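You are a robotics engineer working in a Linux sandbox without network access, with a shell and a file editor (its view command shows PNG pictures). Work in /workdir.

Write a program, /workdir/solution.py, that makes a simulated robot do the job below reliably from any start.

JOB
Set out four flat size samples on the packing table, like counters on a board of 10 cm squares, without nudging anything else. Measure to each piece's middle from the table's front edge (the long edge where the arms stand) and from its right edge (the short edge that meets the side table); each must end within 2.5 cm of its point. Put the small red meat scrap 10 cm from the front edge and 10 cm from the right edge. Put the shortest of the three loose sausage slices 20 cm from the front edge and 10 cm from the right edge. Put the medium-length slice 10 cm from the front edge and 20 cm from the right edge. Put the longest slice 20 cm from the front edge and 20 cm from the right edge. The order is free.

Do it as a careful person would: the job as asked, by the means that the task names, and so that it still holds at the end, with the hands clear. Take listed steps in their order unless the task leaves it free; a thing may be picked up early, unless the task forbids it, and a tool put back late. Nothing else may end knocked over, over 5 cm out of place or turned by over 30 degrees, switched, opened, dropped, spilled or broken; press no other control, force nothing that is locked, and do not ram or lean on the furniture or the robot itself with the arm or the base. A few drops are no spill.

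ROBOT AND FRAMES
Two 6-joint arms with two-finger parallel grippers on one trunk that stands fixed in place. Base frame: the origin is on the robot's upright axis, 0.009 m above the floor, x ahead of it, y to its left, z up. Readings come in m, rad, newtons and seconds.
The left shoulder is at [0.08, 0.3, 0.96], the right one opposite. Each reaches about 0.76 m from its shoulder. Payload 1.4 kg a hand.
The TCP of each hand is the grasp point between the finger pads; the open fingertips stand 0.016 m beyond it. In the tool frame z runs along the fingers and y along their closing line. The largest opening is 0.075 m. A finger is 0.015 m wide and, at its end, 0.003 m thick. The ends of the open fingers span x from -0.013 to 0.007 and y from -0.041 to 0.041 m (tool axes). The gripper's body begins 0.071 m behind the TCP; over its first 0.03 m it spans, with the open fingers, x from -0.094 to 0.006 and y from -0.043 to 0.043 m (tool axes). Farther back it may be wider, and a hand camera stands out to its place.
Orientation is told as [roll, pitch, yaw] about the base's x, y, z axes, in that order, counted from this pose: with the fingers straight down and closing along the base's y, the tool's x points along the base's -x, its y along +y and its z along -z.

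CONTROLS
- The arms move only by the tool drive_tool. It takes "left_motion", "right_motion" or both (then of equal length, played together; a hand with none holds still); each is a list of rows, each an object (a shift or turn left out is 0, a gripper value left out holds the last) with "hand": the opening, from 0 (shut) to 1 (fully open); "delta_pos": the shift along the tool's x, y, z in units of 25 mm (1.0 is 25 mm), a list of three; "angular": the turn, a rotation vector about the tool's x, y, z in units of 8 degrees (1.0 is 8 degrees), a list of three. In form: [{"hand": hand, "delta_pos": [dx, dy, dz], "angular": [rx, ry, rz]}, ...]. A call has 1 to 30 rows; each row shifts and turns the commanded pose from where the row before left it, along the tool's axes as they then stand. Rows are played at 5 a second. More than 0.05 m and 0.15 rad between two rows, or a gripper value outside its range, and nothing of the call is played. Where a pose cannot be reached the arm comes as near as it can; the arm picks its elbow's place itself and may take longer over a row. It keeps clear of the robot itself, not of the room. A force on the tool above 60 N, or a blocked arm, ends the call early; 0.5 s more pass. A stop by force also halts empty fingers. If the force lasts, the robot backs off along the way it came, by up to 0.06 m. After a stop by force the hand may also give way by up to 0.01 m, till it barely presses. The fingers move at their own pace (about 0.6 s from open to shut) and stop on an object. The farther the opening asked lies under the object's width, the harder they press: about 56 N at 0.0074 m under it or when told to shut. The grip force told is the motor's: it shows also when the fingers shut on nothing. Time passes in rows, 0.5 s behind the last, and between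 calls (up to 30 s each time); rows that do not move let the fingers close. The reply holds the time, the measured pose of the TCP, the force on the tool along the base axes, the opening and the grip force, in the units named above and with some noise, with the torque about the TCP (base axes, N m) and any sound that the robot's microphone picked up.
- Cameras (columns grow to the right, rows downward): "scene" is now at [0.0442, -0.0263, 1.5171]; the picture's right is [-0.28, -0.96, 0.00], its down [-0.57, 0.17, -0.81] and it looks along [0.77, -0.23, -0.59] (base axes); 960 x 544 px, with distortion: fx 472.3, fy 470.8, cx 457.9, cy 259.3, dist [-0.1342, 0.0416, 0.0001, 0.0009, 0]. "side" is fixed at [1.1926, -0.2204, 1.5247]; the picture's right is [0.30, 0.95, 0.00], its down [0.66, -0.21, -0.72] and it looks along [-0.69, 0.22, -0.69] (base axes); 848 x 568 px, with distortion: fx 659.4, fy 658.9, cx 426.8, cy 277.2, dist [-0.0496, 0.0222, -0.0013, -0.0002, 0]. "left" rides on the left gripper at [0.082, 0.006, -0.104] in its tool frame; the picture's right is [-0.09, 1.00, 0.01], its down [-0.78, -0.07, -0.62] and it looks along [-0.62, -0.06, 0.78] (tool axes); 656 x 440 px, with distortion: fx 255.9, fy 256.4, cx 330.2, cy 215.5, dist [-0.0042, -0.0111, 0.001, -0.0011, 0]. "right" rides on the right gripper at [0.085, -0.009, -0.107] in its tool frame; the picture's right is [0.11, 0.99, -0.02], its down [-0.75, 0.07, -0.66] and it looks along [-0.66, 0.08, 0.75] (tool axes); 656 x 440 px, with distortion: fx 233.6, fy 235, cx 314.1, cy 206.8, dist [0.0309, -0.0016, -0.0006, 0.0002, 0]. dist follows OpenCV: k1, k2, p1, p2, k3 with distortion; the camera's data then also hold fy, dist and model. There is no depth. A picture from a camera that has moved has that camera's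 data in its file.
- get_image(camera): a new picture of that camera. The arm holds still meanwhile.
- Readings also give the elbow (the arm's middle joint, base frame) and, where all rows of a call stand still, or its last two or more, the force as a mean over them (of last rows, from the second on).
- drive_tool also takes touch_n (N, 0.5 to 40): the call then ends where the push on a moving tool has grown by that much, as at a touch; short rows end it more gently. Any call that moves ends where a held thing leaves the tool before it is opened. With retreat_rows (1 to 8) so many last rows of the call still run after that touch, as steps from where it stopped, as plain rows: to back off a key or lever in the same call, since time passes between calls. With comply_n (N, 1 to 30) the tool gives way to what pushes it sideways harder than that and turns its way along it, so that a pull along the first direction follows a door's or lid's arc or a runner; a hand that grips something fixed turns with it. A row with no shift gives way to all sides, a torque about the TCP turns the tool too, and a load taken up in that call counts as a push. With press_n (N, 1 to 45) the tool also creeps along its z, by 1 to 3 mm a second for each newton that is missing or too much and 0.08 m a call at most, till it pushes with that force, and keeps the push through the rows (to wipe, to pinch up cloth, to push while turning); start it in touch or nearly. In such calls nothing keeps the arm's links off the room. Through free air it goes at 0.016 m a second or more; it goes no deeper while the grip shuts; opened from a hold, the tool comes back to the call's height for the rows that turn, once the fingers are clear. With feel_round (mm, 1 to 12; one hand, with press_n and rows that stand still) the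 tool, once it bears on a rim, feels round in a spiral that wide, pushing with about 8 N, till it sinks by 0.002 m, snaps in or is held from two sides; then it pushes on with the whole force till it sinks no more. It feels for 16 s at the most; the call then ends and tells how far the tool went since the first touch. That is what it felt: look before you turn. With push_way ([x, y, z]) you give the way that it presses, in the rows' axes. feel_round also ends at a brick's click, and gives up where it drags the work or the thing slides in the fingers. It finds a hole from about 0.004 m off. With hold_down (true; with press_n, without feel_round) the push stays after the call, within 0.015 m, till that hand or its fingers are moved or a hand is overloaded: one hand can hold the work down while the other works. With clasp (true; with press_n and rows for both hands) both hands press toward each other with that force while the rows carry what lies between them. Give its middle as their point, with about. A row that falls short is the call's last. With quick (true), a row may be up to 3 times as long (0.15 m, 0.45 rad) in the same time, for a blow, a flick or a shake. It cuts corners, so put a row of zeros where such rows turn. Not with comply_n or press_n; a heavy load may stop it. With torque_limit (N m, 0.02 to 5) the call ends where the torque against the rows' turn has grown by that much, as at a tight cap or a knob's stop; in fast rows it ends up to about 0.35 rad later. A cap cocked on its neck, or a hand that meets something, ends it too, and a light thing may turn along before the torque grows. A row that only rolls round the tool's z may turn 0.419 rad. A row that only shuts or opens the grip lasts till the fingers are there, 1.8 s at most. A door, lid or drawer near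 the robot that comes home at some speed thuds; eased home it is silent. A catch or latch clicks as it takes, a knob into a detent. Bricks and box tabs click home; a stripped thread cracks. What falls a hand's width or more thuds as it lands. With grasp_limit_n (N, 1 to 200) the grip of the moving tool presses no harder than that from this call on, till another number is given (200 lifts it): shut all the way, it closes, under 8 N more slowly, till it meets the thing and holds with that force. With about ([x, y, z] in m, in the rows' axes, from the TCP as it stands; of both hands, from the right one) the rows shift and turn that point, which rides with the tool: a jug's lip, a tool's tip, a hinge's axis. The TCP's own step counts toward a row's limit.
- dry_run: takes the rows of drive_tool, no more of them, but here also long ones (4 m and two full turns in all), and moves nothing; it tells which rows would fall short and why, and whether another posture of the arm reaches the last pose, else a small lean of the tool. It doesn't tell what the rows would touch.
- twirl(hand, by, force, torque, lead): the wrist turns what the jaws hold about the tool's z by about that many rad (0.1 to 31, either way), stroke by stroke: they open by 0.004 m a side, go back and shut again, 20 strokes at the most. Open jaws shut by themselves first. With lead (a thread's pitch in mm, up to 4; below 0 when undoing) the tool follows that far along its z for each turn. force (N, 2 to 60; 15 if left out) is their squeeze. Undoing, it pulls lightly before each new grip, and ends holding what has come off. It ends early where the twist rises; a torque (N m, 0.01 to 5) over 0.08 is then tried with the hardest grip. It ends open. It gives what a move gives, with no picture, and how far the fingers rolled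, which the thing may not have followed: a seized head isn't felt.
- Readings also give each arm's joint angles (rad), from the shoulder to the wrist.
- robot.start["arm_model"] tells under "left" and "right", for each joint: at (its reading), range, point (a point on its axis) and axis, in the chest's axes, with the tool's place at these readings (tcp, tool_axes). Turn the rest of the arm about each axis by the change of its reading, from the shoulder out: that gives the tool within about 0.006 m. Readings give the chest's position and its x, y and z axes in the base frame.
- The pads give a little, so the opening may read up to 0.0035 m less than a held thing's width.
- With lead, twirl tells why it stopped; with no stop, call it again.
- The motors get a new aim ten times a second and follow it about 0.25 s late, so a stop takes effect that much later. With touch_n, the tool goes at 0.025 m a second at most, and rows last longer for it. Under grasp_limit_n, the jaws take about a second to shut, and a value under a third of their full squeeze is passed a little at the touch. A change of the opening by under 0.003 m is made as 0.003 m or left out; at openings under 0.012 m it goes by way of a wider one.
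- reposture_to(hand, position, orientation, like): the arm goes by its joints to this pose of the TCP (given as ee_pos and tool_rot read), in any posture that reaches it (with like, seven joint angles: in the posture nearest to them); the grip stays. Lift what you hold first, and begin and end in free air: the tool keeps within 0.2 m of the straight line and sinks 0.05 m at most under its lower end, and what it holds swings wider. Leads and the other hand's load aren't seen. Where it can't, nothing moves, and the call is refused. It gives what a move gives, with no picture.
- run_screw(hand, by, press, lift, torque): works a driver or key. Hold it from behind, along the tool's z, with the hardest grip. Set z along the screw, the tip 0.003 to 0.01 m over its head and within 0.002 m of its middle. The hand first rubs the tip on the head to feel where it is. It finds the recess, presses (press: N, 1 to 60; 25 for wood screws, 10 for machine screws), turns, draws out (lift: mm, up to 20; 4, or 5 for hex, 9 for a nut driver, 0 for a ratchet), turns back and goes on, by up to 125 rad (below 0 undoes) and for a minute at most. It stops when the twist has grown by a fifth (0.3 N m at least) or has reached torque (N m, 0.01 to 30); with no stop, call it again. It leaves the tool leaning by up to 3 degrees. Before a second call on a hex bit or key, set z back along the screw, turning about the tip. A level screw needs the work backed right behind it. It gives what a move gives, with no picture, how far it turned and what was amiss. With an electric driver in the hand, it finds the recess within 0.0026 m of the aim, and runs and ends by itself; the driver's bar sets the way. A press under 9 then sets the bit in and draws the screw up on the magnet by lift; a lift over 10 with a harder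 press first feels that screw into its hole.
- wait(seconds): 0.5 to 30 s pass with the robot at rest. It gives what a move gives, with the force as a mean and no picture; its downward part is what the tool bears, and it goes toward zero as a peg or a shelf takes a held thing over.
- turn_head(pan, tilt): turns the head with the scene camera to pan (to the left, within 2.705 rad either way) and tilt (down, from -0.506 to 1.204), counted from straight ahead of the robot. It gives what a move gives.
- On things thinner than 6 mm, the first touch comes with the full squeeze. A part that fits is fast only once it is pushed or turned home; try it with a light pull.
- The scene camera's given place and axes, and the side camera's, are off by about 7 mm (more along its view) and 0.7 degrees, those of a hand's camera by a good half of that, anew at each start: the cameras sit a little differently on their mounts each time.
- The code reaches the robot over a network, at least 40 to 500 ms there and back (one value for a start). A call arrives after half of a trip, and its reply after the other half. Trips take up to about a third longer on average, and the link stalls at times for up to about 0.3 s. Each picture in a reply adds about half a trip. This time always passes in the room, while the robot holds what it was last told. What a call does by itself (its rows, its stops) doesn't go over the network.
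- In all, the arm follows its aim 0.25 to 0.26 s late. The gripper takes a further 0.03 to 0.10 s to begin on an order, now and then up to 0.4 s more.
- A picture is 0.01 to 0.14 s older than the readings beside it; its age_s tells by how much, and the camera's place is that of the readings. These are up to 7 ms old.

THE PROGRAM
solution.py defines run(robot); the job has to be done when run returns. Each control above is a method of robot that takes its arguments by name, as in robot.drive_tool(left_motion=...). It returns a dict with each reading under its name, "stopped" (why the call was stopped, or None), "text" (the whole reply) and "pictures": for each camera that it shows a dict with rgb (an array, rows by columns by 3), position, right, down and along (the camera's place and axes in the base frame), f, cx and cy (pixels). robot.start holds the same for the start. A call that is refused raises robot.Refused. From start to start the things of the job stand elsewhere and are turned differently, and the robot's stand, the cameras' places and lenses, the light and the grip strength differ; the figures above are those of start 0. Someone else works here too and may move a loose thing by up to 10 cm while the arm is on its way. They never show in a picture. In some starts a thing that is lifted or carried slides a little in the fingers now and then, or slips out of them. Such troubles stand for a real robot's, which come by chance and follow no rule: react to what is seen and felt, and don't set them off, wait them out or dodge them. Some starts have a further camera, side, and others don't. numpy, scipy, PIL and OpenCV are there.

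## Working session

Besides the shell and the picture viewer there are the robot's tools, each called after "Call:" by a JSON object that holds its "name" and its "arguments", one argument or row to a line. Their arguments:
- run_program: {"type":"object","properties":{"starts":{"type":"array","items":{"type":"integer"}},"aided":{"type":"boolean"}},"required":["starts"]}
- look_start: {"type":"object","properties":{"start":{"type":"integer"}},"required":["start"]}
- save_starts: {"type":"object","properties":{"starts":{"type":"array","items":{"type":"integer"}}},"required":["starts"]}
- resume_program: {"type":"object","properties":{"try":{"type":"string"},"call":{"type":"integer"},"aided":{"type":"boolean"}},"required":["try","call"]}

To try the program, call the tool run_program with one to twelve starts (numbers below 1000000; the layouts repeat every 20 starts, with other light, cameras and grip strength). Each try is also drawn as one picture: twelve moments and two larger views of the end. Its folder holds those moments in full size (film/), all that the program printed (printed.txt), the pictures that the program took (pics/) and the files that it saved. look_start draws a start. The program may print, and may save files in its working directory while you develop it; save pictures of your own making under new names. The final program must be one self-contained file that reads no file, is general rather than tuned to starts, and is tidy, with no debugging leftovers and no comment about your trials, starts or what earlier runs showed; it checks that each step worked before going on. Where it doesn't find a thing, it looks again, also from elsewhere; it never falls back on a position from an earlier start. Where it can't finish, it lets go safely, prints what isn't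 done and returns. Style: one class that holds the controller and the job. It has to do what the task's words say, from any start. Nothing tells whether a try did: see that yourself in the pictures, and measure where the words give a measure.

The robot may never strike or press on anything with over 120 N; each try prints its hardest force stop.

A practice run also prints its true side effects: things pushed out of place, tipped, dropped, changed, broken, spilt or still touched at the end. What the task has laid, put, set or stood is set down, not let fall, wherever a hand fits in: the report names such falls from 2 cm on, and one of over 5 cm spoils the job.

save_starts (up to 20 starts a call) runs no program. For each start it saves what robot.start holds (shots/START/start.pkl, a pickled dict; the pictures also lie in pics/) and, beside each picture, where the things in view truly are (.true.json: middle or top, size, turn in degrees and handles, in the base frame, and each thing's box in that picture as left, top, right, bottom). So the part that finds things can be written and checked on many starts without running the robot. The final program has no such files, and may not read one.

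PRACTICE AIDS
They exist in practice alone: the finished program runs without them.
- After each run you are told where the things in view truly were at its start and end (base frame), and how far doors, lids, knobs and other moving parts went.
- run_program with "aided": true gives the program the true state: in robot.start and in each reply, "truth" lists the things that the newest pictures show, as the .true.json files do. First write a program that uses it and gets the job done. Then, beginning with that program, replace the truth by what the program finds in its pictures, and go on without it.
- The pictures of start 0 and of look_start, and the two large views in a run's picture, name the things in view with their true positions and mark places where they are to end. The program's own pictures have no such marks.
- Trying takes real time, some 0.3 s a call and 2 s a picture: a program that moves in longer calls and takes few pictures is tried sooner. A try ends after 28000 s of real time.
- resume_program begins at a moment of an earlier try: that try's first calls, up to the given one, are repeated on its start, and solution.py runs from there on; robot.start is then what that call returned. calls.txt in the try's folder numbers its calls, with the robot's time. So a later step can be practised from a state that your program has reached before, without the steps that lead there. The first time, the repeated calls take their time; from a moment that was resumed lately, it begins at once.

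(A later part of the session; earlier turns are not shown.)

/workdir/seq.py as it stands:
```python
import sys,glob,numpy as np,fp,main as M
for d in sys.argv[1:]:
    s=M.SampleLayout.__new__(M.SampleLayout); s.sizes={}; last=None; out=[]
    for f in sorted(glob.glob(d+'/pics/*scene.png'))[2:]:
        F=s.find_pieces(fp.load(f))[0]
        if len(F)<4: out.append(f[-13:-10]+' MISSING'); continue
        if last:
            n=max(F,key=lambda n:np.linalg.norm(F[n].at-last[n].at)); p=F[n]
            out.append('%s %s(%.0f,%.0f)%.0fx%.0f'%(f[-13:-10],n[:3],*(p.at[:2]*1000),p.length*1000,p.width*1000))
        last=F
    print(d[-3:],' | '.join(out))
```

```bash
cd /workdir && cmp solution.py main_v13.py && echo same && cat chk.py && python chk.py <<'EOF'
120 504 -299 609 -308 505 -206 613 -198
121 500 -305 600 -293 491 -211 589 -193
122 415 -311 518 -315 421 -213 519 -208
123 489 -371 591 -365 477 -279 575 -264
124 490 -294 588 -279 477 -192 576 -173
125 430 -347 534 -353 440 -250 532 -248
126 502 -305 605 -301 491 -209 589 -195
127 430 -286 528 -284 423 -188 520 -180
128 424 -276 521 -269 413 -176 514 -170
129 410 -267 510 -281 426 -166 517 -178
EOF
```

```text
same
# usage: lines "start sx sy sz ax ay bx by cx cy" (scrap, short, medium, long)
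import sys,numpy as np,an2
G=np.array([[.1,.1],[.2,.1],[.1,.2],[.2,.2]])
for l in sys.stdin:
    v=l.split()
    if not v: continue
    s=int(v[0]); v=np.array(v[1:],float)/1000
    o,R,T=an2.truth(s%20)
    P=v.reshape(4,2)
    e=(P-o[:2])@R[:2,:2]-G
    print(s,' '.join('(%3.0f,%3.0f)'%tuple(x*1000) for x in e),'max %.0f'%(1000*np.linalg.norm(e,axis=1).max()))
120 (  5,  4) ( 10, -4) (  6, -3) ( 14,  6) max 15
121 ( -0, -4) (  0, -2) ( -1,-10) ( -1, -1) max 10
122 ( -4, -2) ( -1, -3) (  0, -3) ( -2,  4) max 4
123 ( -0, -3) (  2, -8) ( -2,-10) ( -3, -6) max 10
124 (  0, -7) ( -1, -2) ( -2, -4) ( -2,  4) max 7
125 ( -5,  3) ( -1, -4) (  5,  0) ( -2,  1) max 6
126 (  3,  2) (  6, -3) (  1, -1) ( -1,  4) max 7
127 (  0, -2) ( -2, -5) ( -1, -4) ( -4, -1) max 6
128 (  0, -3) ( -3,  0) ( -7, -3) ( -6, -1) max 7
129 ( -3,  0) ( -2, -3) (  2,  2) ( -6, -0) max 6
```

```bash
cd /workdir && cat solution.py
```

```text
"""Sets out a meat scrap and three sausage slices on a 10 cm grid at the table's front right corner.

The head camera maps the table's corner, the pieces and whatever else lies there. A hand's camera
guides the fingertips round a piece; they feel for the table, pinch gently, carry the piece low
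and set it down. After every move the head camera measures all four pieces again.

The table frame has its origin at that corner on the table's top: x runs away from the front
edge, y away from the right edge, z up. Lengths are in metres.
"""
from contextlib import suppress
from itertools import product
from types import SimpleNamespace

import cv2
import numpy as np
from scipy import ndimage
from scipy.optimize import least_squares
from scipy.spatial.transform import Rotation

SCRAP = "meat scrap"
SLICES = ("shortest slice", "medium slice", "longest slice")
GOALS = {SCRAP: (0.1, 0.1), SLICES[1]: (0.1, 0.2), SLICES[0]: (0.2, 0.1), SLICES[2]: (0.2, 0.2)}
AIMED_MISS = 0.011          # grows with each move of a piece; one that lies farther off is moved
ALLOWED_MISS = 0.018        # the job's 2.5 cm, less the error of measuring
MOST_MOVES = 24
FIRST_DOUBT = 0.015         # how far hand and head camera may disagree before they are matched
GRIP_FORCE = 5.0            # N; holds the scrap and leaves no dent
FLAT_GRIP = (0.0056, 0.012)  # between these the jaws read across a scrap that lies flat
RAKE = 0.016                # how far one closing finger pushes a scrap that lies askew, to turn it
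PINCHES = (0.77, 0.76, 0.72, 0.66)      # share of its width left to a soft slice; more at each try
OFF_MIDDLE = (0.06, 0.2)    # share of its length by which a slice is pinched off its middle: as a rule, at most

BENCH_HEIGHT = 0.85         # a usual bench; serves the head camera, the fingers feel for the top
RIM_HEIGHT, RIM_WIDTH = 0.025, 0.006
RIM_INSET = (0.004, 0.007)  # from the outline that the head sees to the middle of the front and right rim
PIECE_HEIGHT, SCRAP_HEIGHT = 0.009, 0.005
OUTLINE_HEIGHT = 0.002      # of a piece's near outline as a hand's camera sees it
REDNESS = (0.28, 0.14)      # least log ratio of red to green in a piece: as a rule, and in glare
MAP_STEP = 0.001
MAP_SPAN = np.arange(-0.04, 0.52, MAP_STEP)
PLAN_STEP = 0.002
PLAN_SPAN = np.arange(-0.2, 0.6, PLAN_STEP)

HANDS = {"left": 1, "right": -1}
OPENING = 0.075
TIP = np.array([0.007, 0.0, 0.016])     # the fingertips' camera-side edge, in the tool frame
YAWS, TILTS = np.radians(np.arange(-130, 131, 5)), np.radians(np.arange(0, 49, 3))      # of grips
FRICTION = np.array([4, 13, 0, 7, 4, 5, 5]) / 1000      # rad by which each joint trails its command
PLAY = np.radians([0.3, 0.6, 0, 0.9, 2, 2, 2])          # how far each joint may truly be off its reading
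UP = np.array([0.0, 0.0, 1.0])
FINGERS_DOWN = np.diag([-1.0, 1.0, -1.0])


class Setback(Exception):
    """A step did not work; the hand withdraws and the table is looked at again."""


# ---------------------------------------------------------------- geometry

def turn(vector):
    return Rotation.from_rotvec(vector).as_matrix()


def turn_vector(matrix):
    return Rotation.from_matrix(matrix).as_rotvec()


def attitude(yaw, tilt):
    """Tool axes with a level closing line and the fingers tilted from straight down toward yaw."""
    return Rotation.from_euler("yz", np.stack([-tilt, yaw], -1)).as_matrix() @ FINGERS_DOWN


def level_way(angle):
    return np.stack([np.cos(angle), np.sin(angle), np.zeros_like(angle)], -1)


def extent(piece, angle):
    """How far an oval piece spans in the direction of angle."""
    off = angle - piece.heading
    return np.hypot(piece.length * np.cos(off), piece.width * np.sin(off))


def border(piece, at, heading):
    """Points round an oval piece laid at the given places and headings."""
    around = np.linspace(0, 2 * np.pi, 16, endpoint=False)[:, None]
    heading = np.asarray(heading)[..., None]
    return (np.asarray(at)[..., None, :] + piece.length / 2 * np.cos(around) * level_way(heading)
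            + piece.width / 2 * np.sin(around) * level_way(heading + np.pi / 2))


def hand_parts(opening):
    """Points on the two fingers and on the gripper's body, in the tool frame."""
    sections = [(0.016, -0.005, 0.003), (0.006, -0.014, 0.005), (-0.005, -0.025, 0.008),
                (-0.02, -0.04, 0.014), (-0.04, -0.06, 0.022), (-0.056, -0.098, 0.027)]
    parts = [[(x, side * (opening / 2 + y), z) for z, back, thick in sections
              for x in np.linspace(back, TIP[0], 4) for y in (0, thick)] for side in (-1, 1)]
    parts.append([(x, y, z) for x in (-0.098, -0.045, TIP[0]) for y in (-0.048, 0, 0.048)
                  for z in (-0.056, -0.1)] + [(-0.02, y, -0.15) for y in (-0.03, 0.03)])
    return [np.array(part) for part in parts]


def read_pose(reading, hand):
    """TCP and tool axes as the motors read them, in the base frame."""
    tool = Rotation.from_euler("xyz", reading[f"{hand}_tool_rot"]).as_matrix() @ FINGERS_DOWN
    return np.array(reading[f"{hand}_ee_pos"]), tool


def forward_kinematics(model, angles):
    """TCP, tool axes and Jacobian in the chest's frame, for rows of joint angles."""
    spin, shift = np.tile(np.eye(3), (len(angles), 1, 1)), np.zeros((len(angles), 3))
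    points, axes = [], []
    for zero, point, axis, angle in zip(model["at"], model["point"], model["axis"], angles.T):
        points.append(spin @ point + shift)
        axes.append(spin @ axis)
        spin = spin @ turn(np.outer(angle - zero, axis))
        shift = points[-1] - spin @ point
    tcp = spin @ model["tcp"] + shift
    points, axes = np.stack(points, 2), np.stack(axes, 2)
    jacobian = np.concatenate([np.cross(axes, tcp[:, :, None] - points, axis=1), axes], 1)
    return tcp, spin @ np.array(model["tool_axes"]).T, jacobian


def inverse_kinematics(model, tcps, tools, spare):
    """Joint angles that stay spare off the stops and off a straight elbow, and which poses they reach.

    Where a pose is out of reach the hand leans rather than falls short.
    """
    low, high = np.array(model["range"], float).T
    room = np.minimum(spare, (high - low) / 2)
    low, high = low + room, high - room
    low[3] = 0.3 + 3 * spare
    weights = np.array([1, 1, 2, 0.2, 0.2, 0.2])[:, None]
    angles = np.tile([0, 0.6, 0, 1.3, 0.9, np.pi / 2, 0], (len(tcps), 1))
    for _ in range(25):
        tcp, tool, jacobian = forward_kinematics(model, angles)
        miss = weights * np.c_[tcps - tcp, turn_vector(tools @ tool.transpose(0, 2, 1))][..., None]
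        size = np.linalg.norm(miss, axis=1, keepdims=True)
        reached = size.ravel() < 1e-4
        if reached.all():
            break
        effect = (weights * jacobian).transpose(0, 2, 1)
        for _ in range(2):
            damping = (0.03 * size + 1e-6) * np.eye(7)
            wanted = angles + np.linalg.solve(effect @ effect.transpose(0, 2, 1) + damping, effect @ miss)[..., 0]
            effect[((wanted < low) & (angles <= low)) | ((wanted > high) & (angles >= high))] = 0
        angles = wanted.clip(low, high)
    return angles, reached


def between(start, end, count):
    """count poses (places, axes) in even steps after the pose start, up to the pose end."""
    share = np.linspace(0, 1, count + 1)[1:, None]
    return start[0] + share * (end[0] - start[0]), start[1] @ turn(share * turn_vector(start[1].T @ end[1]))


def steps_needed(start, end, stride, swivel):
    return int(max(np.linalg.norm(end[0] - start[0]) / stride,
                   np.linalg.norm(turn_vector(start[1].T @ end[1])) / swivel)) + 1


def clearance(obstacles, points):
    """Distance from points to the nearest obstacle, each given as its height and distance map."""
    cell = np.rint((points[..., :2] - PLAN_SPAN[0]) / PLAN_STEP).astype(int).clip(0, len(PLAN_SPAN) - 1)
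    nearest = np.full(points.shape[:-1], np.inf)
    for height, distances in obstacles:
        beside, above = distances[cell[..., 0], cell[..., 1]], points[..., 2] - height
        apart = np.where((beside > 0) & (above > 0), np.hypot(beside, above), np.maximum(beside, above))
        nearest = np.minimum(nearest, apart)
    return nearest


def shortfall(value, wanted):
    """A cost that is 0 from wanted upward, 1 at zero, and grows fast below that."""
    return np.maximum(0, 1 - value / wanted) ** 2


# ---------------------------------------------------------------- pictures

def as_view(picture):
    """A picture with its lens and its camera's pose (axes as columns)."""
    lens = np.array([[picture["f"], 0, picture["cx"]],
                     [0, picture.get("fy", picture["f"]), picture["cy"]], [0, 0, 1.0]])
    return SimpleNamespace(
        rgb=np.ascontiguousarray(picture["rgb"]), lens=lens,
        dist=np.array(picture.get("dist", np.zeros(5)), float),
        place=np.array(picture["position"], float),
        axes=np.array([picture["right"], picture["down"], picture["along"]], float).T,
        hidden=np.zeros(picture["rgb"].shape[:2], np.uint8))


def reframe(view, origin, axes):
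    """Restates the camera's pose in the frame with this origin and these axes."""
    view.place, view.axes = axes.T @ (view.place - origin), axes.T @ view.axes


def rays(view, pixels):
    """Unit directions through the given pixels."""
    pixels = np.asarray(pixels, float).reshape(-1, 1, 2)
    flat = cv2.undistortPointsIter(pixels, view.lens, view.dist, None, None, (3, 30, 1e-7))
    way = np.c_[flat.reshape(-1, 2), np.ones(len(flat))] @ view.axes.T
    return way / np.linalg.norm(way, axis=1, keepdims=True)


def project(view, points):
    """Pixels of points; those far outside the field of view land off the picture."""
    local = (points - view.place) @ view.axes
    depth = np.maximum(local[..., 2], 1e-3)
    x, y = local[..., 0] / depth, local[..., 1] / depth
    k1, k2, p1, p2, k3 = view.dist
    r = np.minimum(x * x + y * y, 3.0)
    gain = 1 + r * (k1 + r * (k2 + r * k3))
    bent = np.stack([x * gain + 2 * p1 * x * y + p2 * (r + 2 * x * x),
                     y * gain + p1 * (r + 2 * y * y) + 2 * p2 * x * y], -1)
    return (bent * np.diag(view.lens)[:2] + view.lens[:2, 2]).clip(-9999, 9999)


def grid(origin, axes, rows, columns):
    return origin + rows[:, None, None] * axes[:, 0] + columns[None, :, None] * axes[:, 1]


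def sample(view, image, points):
    """The image's values at a grid of points, NaN where they are out of the picture."""
    pixels = project(view, points).astype(np.float32)
    return cv2.remap(image.astype(np.float32), pixels, None, cv2.INTER_LINEAR, borderValue=np.nan)


def line_planes(view):
    """For each straight line in the picture: the normal of its plane of sight, and its length."""
    grey = cv2.GaussianBlur(cv2.cvtColor(view.rgb, cv2.COLOR_RGB2GRAY), (0, 0), 0.8)
    found = cv2.createLineSegmentDetector().detect(cv2.createCLAHE(3, (4, 4)).apply(grey))[0]
    ends = np.zeros((0, 2, 2)) if found is None else found.reshape(-1, 2, 2)
    length = np.linalg.norm(ends[:, 0] - ends[:, 1], axis=1)
    column, row = ends.mean(1).astype(int).clip(0, np.array(grey.shape[::-1]) - 1).T
    keep = (length > 25) & (cv2.dilate(view.hidden, np.ones((15, 15)))[row, column] == 0)
    if not keep.any():
        return np.zeros((0, 3)), np.zeros(0)
    normal = np.cross(rays(view, ends[keep, 0]), rays(view, ends[keep, 1]))
    return normal / np.linalg.norm(normal, axis=1, keepdims=True), length[keep]


def square_up(normals, weights, room_axes, spans):
    """The turn that lays most lines along the room's axes, and its covariance; or None.

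    room_axes holds these axes as columns, in the frame of the normals; spans bounds the search (degrees).
    """
    if len(weights) < 12:
        return None
    pairs = np.einsum("ik,nj->ijkn", room_axes, normals).reshape(9, -1)

    def misses(turns):
        return np.abs(turns.reshape(-1, 9) @ pairs).reshape(-1, 3, len(weights)).min(1)

    ranges = [np.radians(np.arange(-span, span + 0.1)) for span in spans]
    tries = np.stack(np.meshgrid(*ranges), -1).reshape(-1, 3)
    start = tries[(np.exp(-0.5 * (misses(turn(tries)) / 0.015) ** 2) @ weights).argmax()]
    best = least_squares(lambda v: np.sqrt(weights * np.log1p((misses(turn(v))[0] / 0.006) ** 2)), start + 1e-4)
    if (misses(turn(best.x)) < 0.012).sum() < 12:
        return None
    return best.x, np.linalg.inv(best.jac.T @ best.jac / 1000 + np.eye(3))


def level(view):
    """Sets the camera's roll and pitch right by the room's lines."""
    normals, lengths = line_planes(view)
    fix = square_up(normals, lengths, np.eye(3), (2, 2, 20))
    upright = turn(fix[0])[2] if fix else UP
    if upright[2] > np.cos(np.radians(3)):
        view.axes = turn(np.cross(upright, UP)) @ view.axes


def trace_step(strip, offsets, along):
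    """Slope and offset of the sharpest rise across a strip's rows, traced along its columns."""
    rise = np.nan_to_num(np.gradient(cv2.blur(strip, (9, 1)), axis=0))
    at, strength = offsets[rise.argmax(0)], rise.max(0)
    good = strength >= 0.3 * np.percentile(strength, 75)
    return least_squares(lambda line: np.polyval(line, along[good]) - at[good],
                         [0, np.median(at[good])], loss="cauchy", f_scale=0.001).x


def find_corner(view, height):
    """Origin and axes of the table frame, or None if an edge isn't seen.

    The front edge is the farthest long step from dark to bright ahead of the robot; the right
    edge is the left bank of the dark gap between the tables. Steel stands out best in blue.
    """
    light = np.log(view.rgb[..., 2].astype(np.float32) + 10)
    origin = (height + RIM_HEIGHT) * UP
    ahead, across = np.arange(0.18, 0.62, 0.002), np.arange(-0.8, 0.8, 0.008)
    yaws = np.radians(np.arange(-20, 20.1, 0.4))
    strips = np.array([sample(view, light, grid(origin, turn(yaw * UP), ahead, across)) for yaw in yaws])
    steps = np.nan_to_num(strips[:, 4:] - strips[:, :-4]).clip(-0.4, 0.4).mean(2)
    if steps.max() < 0.06:
        return None
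    farthest = np.nonzero(steps.max(0) > 0.6 * steps.max())[0][-1]
    steps[:, :max(farthest - 6, 0)] = 0
    best_yaw, best_row = np.unravel_index(steps.argmax(), steps.shape)
    axes = turn(yaws[best_yaw] * UP)
    origin = origin + ahead[best_row + 2] * axes[:, 0]

    deep, across = np.arange(0.02, 0.6, 0.004), np.arange(-0.8, 0.6, 0.002)
    gaps = []
    for skew in np.arange(-0.03, 0.031, 0.005):
        strip = sample(view, light, grid(origin, axes @ [[1, 0], [skew, 1], [0, 0]], deep, across))
        for width in range(7, 15):
            bed = cv2.filter2D(strip, -1, np.ones((1, width)) / width, anchor=(0, 0))[:, 2:-width - 1]
            banks = np.minimum(strip[:, :-width - 3], strip[:, width + 3:])
            depth = np.nan_to_num(banks - bed).clip(-0.3, 0.6).mean(0)
            gaps.append((depth.max(), skew, across[depth.argmax() + width + 2]))
    depth, skew, side = max(gaps)
    if depth < 0.15:
        return None
    origin = origin + side * axes[:, 1]

    near, along = np.arange(-0.012, 0.0121, 0.0005), np.arange(0.02, 0.5, 0.002)
< truncated lines 315-912 >
...rn found, find_clutter(view, found.values())

    def name_pieces(self, patches):
        """Names the slices by their lengths at first sight, and by their sizes from then on."""
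        patches = sorted((p for p in patches if p.whole), key=lambda p: -p.redness)
        slices = [p for p in patches if 0.035 < p.length < 0.14 and 0.014 < p.width < 0.055 and p.oval > 0.88][:3]
        slices = sorted((p for p in slices if p.redness > 0.65 * slices[0].redness), key=lambda p: p.length)
        found = dict(zip(SLICES, slices)) if len(slices) == 3 and not self.sizes else {}
        for patch in slices if self.sizes else ():
            unlike, name = min((abs(np.log(patch.area / size)), name) for name, size in self.sizes.items())
            if unlike < 0.25:
                found[name] = patch
        scraps = [p for p in patches if p.length < 0.03 and p.width > 0.004]
        return {**found, SCRAP: max(scraps, key=lambda p: p.alone)} if scraps else found

    # ------------------------------------------------------------ seeing with a hand

    def hand_view(self, hand):
        """A picture from the hand, in the table frame.

        Each one also refines the camera's place on the hand (by the fingertips) and the hand's
        true attitude (by the room's lines).
        """
        arm = self.arms[hand]
        self.reading = self.robot.wait(seconds=0.5)
        view = as_view(self.robot.get_image(camera=hand)["pictures"][hand])
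        tcp, tool = read_pose(self.reading, hand)
        reframe(view, tcp, tool)
        opening = self.reading[f"{hand}_width"]
        offset = find_camera_offset(view, opening) if opening > 0.04 else None
        if offset is not None:
            if not arm.camera_offsets:
                arm.sightings = []
            arm.camera_offsets.append(offset)
        if arm.camera_offsets:
            view.place = view.place + np.median(arm.camera_offsets, 0)
        for part in hand_parts(opening):
            cv2.fillConvexPoly(view.hidden, cv2.convexHull(project(view, part).astype(np.int32)), 1)

        normals, lengths = line_planes(view)
        tool = self.tip_pose(hand)[1]
        if fix := square_up(normals, lengths, tool.T, (9, 9, 9)):
            to_base = self.axes @ tool
            self.learn_bend(hand, to_base @ fix[0], to_base @ fix[1] @ to_base.T)
        tip, tool = self.tip_pose(hand)
        reframe(view, TIP - tool.T @ tip, tool.T)
        return view

    def learn_bend(self, hand, twist, twist_doubt):
        """A Kalman step: shares out among the joints by how much the hand is seen turned (base axes)."""
        arm = self.arms[hand]
        effect = forward_kinematics(arm.model, self.joints(hand)[None] + arm.bend)[2][0, 3:]
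        doubt = arm.bend_doubt + np.diag((0.15 * PLAY) ** 2)
        spread = effect @ doubt @ effect.T + twist_doubt + np.diag(np.radians([0.25, 0.25, 1.4]) ** 2)
        gain = doubt @ effect.T @ np.linalg.inv(spread) / max(1, twist @ np.linalg.solve(spread, twist) / 16)
        arm.bend, arm.bend_doubt = arm.bend + gain @ twist, doubt - gain @ effect @ doubt

    def sight(self, hand, target, needed, touching=False):
        """Works out where the hand truly is from the pieces in its picture; tells if the target is among them."""
        arm = self.arms[hand]
        view = self.hand_view(hand)
        patches = [red_patches(view, OUTLINE_HEIGHT, least) for least in REDNESS]
        tip, tool = self.tip_pose(hand)
        seen, fresh = False, []
        for piece in [target] if touching else self.pieces.values():
            choices = patches if piece is target else [[patch for patch in patches[0] if patch.whole]]
            if match := recognise(piece, choices, view.place, 0.015 + 2 * arm.doubt):
                point, image = match + OUTLINE_HEIGHT * UP
                distance = np.linalg.norm(image - view.place)
                fresh.append(SimpleNamespace(
                    reading=self.reading, eye=(view.place - tip) @ tool, way=(image - view.place) @ tool / distance,
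                    point=point, error=0.0015 if piece is target else 0.001 + 0.025 * distance))
                seen |= piece is target
        for older in arm.sightings if seen else ():
            older.error *= 3 if touching else 1.7
        arm.sightings += fresh
        change = self.fit_sightings(hand, touching)
        if change is None or needed and not seen:
            arm.shift, arm.doubt = arm.shift * [0.5, 0.5, 1], FIRST_DOUBT
            raise Setback("the pieces do not lie as they were mapped")
        arm.shift = arm.shift + change
        if touching and seen:
            arm.doubt = 0.007
        return seen

    def fit_sightings(self, hand, touching):
        """The change of the arm's shift that lays each line of sight through its point; None if none does."""
        arm = self.arms[hand]
        rows = [np.diag([1 / arm.doubt, 1 / arm.doubt, 1 / (0.0001 if touching else arm.doubt / 2)])]
        sums = [np.zeros(3)]
        for sighting in arm.sightings:
            tip, tool = self.tip_pose(hand, sighting.reading)
            way = tool @ sighting.way
            rows.append((np.eye(3) - np.outer(way, way)) / sighting.error)
            sums.append(rows[-1] @ (sighting.point - tip - tool @ sighting.eye))
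        rows, sums = np.concatenate(rows), np.concatenate(sums)
        change = np.linalg.lstsq(rows, sums, rcond=None)[0]
        return change if np.abs(rows @ change - sums).max() < 4 else None

    def between_fingers(self, hand, view, piece):
        """How far ahead of the fingertips each red patch between them begins and ends, if it is at their height."""
        tip, spans = self.tip_pose(hand)[0], []
        for patch in red_patches(view, tip[2] + OUTLINE_HEIGHT, REDNESS[0]):
            ahead, aside = ((patch.cells - tip[:2]) @ turn(self.hand_yaw(hand) * UP)[:2, :2]).T
            if ((np.abs(aside) < piece.width / 3) & (np.abs(ahead) < 0.012)).any():
                spans.append((ahead.min(), ahead.max()))
        return spans

    def check_hold(self, piece, grip):
        """Makes sure that the lifted piece is in the fingers: by feel if it is firm, else by sight."""
        hand = grip.hand
        if piece.firm and self.reading[f"{hand}_finger_force"] > 0.4 * GRIP_FORCE:
            return
        for near, far in self.between_fingers(hand, self.hand_view(hand), piece):
            middle = max(near + piece.length / 2, far - piece.length / 2)
            if middle > grip.offset[0] - 0.013:     # an end left on the table looks nearer
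                return
        raise Setback("it is not between the fingers")

    def check_release(self, piece, spot, hand):
        """Makes sure that the piece has not come up with the opened fingers."""
        view = self.hand_view(hand)
        lying = any(np.linalg.norm(patch.at - spot) < 0.02 for patch in red_patches(view, OUTLINE_HEIGHT, REDNESS[0]))
        if not lying and self.between_fingers(hand, view, piece):
            self.arms[hand].pinched = piece
            raise Setback("it clings to the opened fingers")

    # ------------------------------------------------------------ moving

    def true_arm(self, hand):
        """The arm's model with its bend allowed for, and the base frame's place of that model's origin."""
        arm = self.arms[hand]
        at = np.array(arm.model["at"])
        read, bent = forward_kinematics(arm.model, np.array([at, at + arm.bend]))[0]
        return {**arm.model, "at": at - arm.bend}, self.chest + read - bent

    def tip_pose(self, hand, reading=None):
        """The fingertips' true place and the true tool axes in the table frame, now or at an earlier reading."""
        arm, reading = self.arms[hand], reading or self.reading
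        model, root = self.true_arm(hand)
        angles = np.array([reading[f"{hand}_joint angles"]])
        (tcp,), (tool,), _ = forward_kinematics(model, angles)
        rounding = read_pose(reading, hand)[0] - self.chest - forward_kinematics(arm.model, angles)[0][0]
        return self.axes.T @ (root + tcp + rounding + tool @ TIP - self.corner) + arm.shift, self.axes.T @ tool

    def hand_yaw(self, hand):
        closing = self.tip_pose(hand)[1][:, 1]
        return np.arctan2(-closing[0], closing[1])

    def joints_for(self, hand, tips, tools, spare=0.02):
        """What the joints have to read for true poses of the fingertips, and which of them are in reach."""
        model, root = self.true_arm(hand)
        tcps = self.corner + (tips - tools @ TIP - self.arms[hand].shift) @ self.axes.T
        return inverse_kinematics(model, tcps - root, self.axes @ tools, spare)

    def joints(self, hand):
        return np.array(self.reading[f"{hand}_joint angles"])

    def play(self, hand, rows, **options):
        """Plays rows. False if the arm fell short or its hold loosened; any other stop is a setback."""
        for first in range(0, len(rows), 30):
            self.reading = self.robot.drive_tool(**{f"{hand}_motion": rows[first:first + 30]}, **options)
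            stop = self.reading["stopped"]
            if stop or "out of reach" in self.reading["text"]:
                self.arms[hand].command = read_pose(self.reading, hand)
                if stop and "left the tool" not in stop:
                    raise Setback(stop)
                return False
        return True

    def jaws(self, hand, *openings, force=200):
        """Sets the jaws to each opening in turn, with at most this force, and lets them come to rest."""
        rows = [{"hand": float(min(opening / OPENING, 1))} for opening in openings + 3 * openings[-1:]]
        if not self.play(hand, rows, grasp_limit_n=force):
            self.play(hand, rows[-3:])

    def drive(self, hand, path, opening=None, free=True):
        """Follows rows of joint angles, leading each joint by as much as friction holds it back.

        What is still missed after a move through free air is allowed for in the next one.
        """
        arm = self.arms[hand]
        at, led = self.joints(hand), []
        for angles in path:
            way = np.sign(angles - at) * (np.abs(angles - at) > 0.002)
            at = np.where(way, angles, at)
            led.append(angles + way * FRICTION)
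        tcps, tools, _ = forward_kinematics(arm.model, np.array(led + [path[-1]]))
        *poses, aim = zip(tcps + self.chest, tools)
        rows = [] if opening is None else [{"hand": float(opening / OPENING)}]
        for pose in poses:
            for tcp, tool in zip(*between(arm.command, pose, steps_needed(arm.command, pose, 0.045, 0.14))):
                last_tcp, last_tool = arm.command
                rows.append({"delta_pos": (last_tool.T @ (tcp - last_tcp) / 0.025).tolist(),
                             "angular": (np.degrees(turn_vector(last_tool.T @ tool)) / 8).tolist()})
                arm.command = tcp, tool
        if not self.play(hand, rows):
            return False
        tcp, tool = read_pose(self.reading, hand)
        if free:
            arm.command = (arm.command[0] + 0.3 * (tcp - aim[0]),
                           turn(0.3 * turn_vector(tool @ aim[1].T)) @ arm.command[1])
        return True

    def glide(self, hand, tip, tool, opening=None, stride=0.025, free=True):
        """Moves the fingertips straight to a true pose; where the way is not free they may end short of it."""
        self.arms[hand].attitude = tool
        for _ in range(4):
            start, end = self.tip_pose(hand), (tip, tool)
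            poses = between(start, end, steps_needed(start, end, stride, 4 * stride))
            if self.drive(hand, self.joints_for(hand, *poses)[0], opening, free):
                return
        if free:
            raise Setback("a move was cut short again and again")

    def settle(self, hand, tip, tool):
        """Moves the fingertips to a pose, and again while they stand off it."""
        for _ in range(4):
            miss = tip - self.tip_pose(hand)[0]
            if np.linalg.norm(miss[:2]) < 0.0025 and abs(miss[2]) < 0.006:
                return
            self.glide(hand, tip, tool, stride=0.012)

    def rise(self, hand, height, stride=0.006):
        """Lifts the fingertips straight up to about this height."""
        tip, tool = self.tip_pose(hand)[0], self.arms[hand].attitude
        for _ in range(3):
            if self.tip_pose(hand)[0][2] < height - 0.004:
                self.glide(hand, np.r_[tip[:2], height], tool, stride=stride)

    def touch_down(self, hand, tip, tool):
        """Lowers the fingertips in short steps until they stop following, and leaves them pressing lightly."""
        arm = self.arms[hand]
        for depth in np.arange(0.002, 0.035, 0.003):
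            before = self.tip_pose(hand)[0][2]
            self.glide(hand, tip - depth * UP, tool, stride=0.005, free=False)
            height = self.tip_pose(hand)[0][2]
            if before - height < 0.001 and height + depth > 0.005:
                if height > 0.004 + arm.doubt:
                    arm.doubt = FIRST_DOUBT
                    raise Setback("the fingers met something above the table")
                arm.shift = arm.shift - height * UP
                return
        raise Setback("the table was not felt")

    def swing(self, hand, end, opening=None):
        """Moves through free air to these joint angles, all joints turning evenly."""
        for _ in range(3):
            start = self.joints(hand)
            poses = zip(*forward_kinematics(self.arms[hand].model, np.array([start, end]))[:2])
            count = max(steps_needed(*poses, 0.03, 0.1), int(np.abs(end - start).max() / 0.15))
            if self.drive(hand, np.linspace(start, end, count + 1)[1:], opening):
                return
        raise Setback("a move was cut short again and again")

    def folded(self, hand, bearing):
        """Joint angles with the arm drawn in and the hand high, facing the given way."""
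        model = self.arms[hand].model
        tcp = (self.chest + model["point"][0]) * [1, 1, 0] + 0.26 * level_way(bearing) + (BENCH_HEIGHT + 0.17) * UP
        return inverse_kinematics(model, tcp[None] - self.chest, attitude(bearing, np.radians(15))[None], 0.02)[0][0]

    def bearing(self, hand, place):
        way = place - self.chest - self.arms[hand].model["point"][0]
        return np.arctan2(way[1], way[0])

    def reach_out(self, hand, tip, tool, opening):
        """From the parked pose: turns toward the place first, then stretches out to it."""
        self.swing(hand, self.folded(hand, self.bearing(hand, self.corner + self.axes @ tip)), opening)
        self.swing(hand, self.joints_for(hand, tip[None], tool[None])[0][0])

    def park(self, hand):
        """Draws the lifted arm in and turns it aside, out of the head's view."""
        self.swing(hand, self.folded(hand, self.bearing(hand, read_pose(self.reading, hand)[0])))
        self.swing(hand, self.folded(hand, HANDS[hand] * np.radians(55)))


def run(robot):
    SampleLayout(robot).run()
```

```bash
cd /workdir && python seq.py runs/040_start120; cat runs/040_start120/printed.txt; ls runs/040_start120/pics | wc -l
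```

```text
120 063 mea(102,101)13x8 | 102 med(263,178)88x30 | 141 med(102,193)88x30 | 178 sho(205,93)56x22 | 215 lon(210,201)108x37
Setback with the medium slice: it is not between the fingers.
The meat scrap lies 0.2 cm from its point.
The medium slice lies 0.8 cm from its point.
The shortest slice lies 0.9 cm from its point.
The longest slice lies 1.1 cm from its point.
78
```

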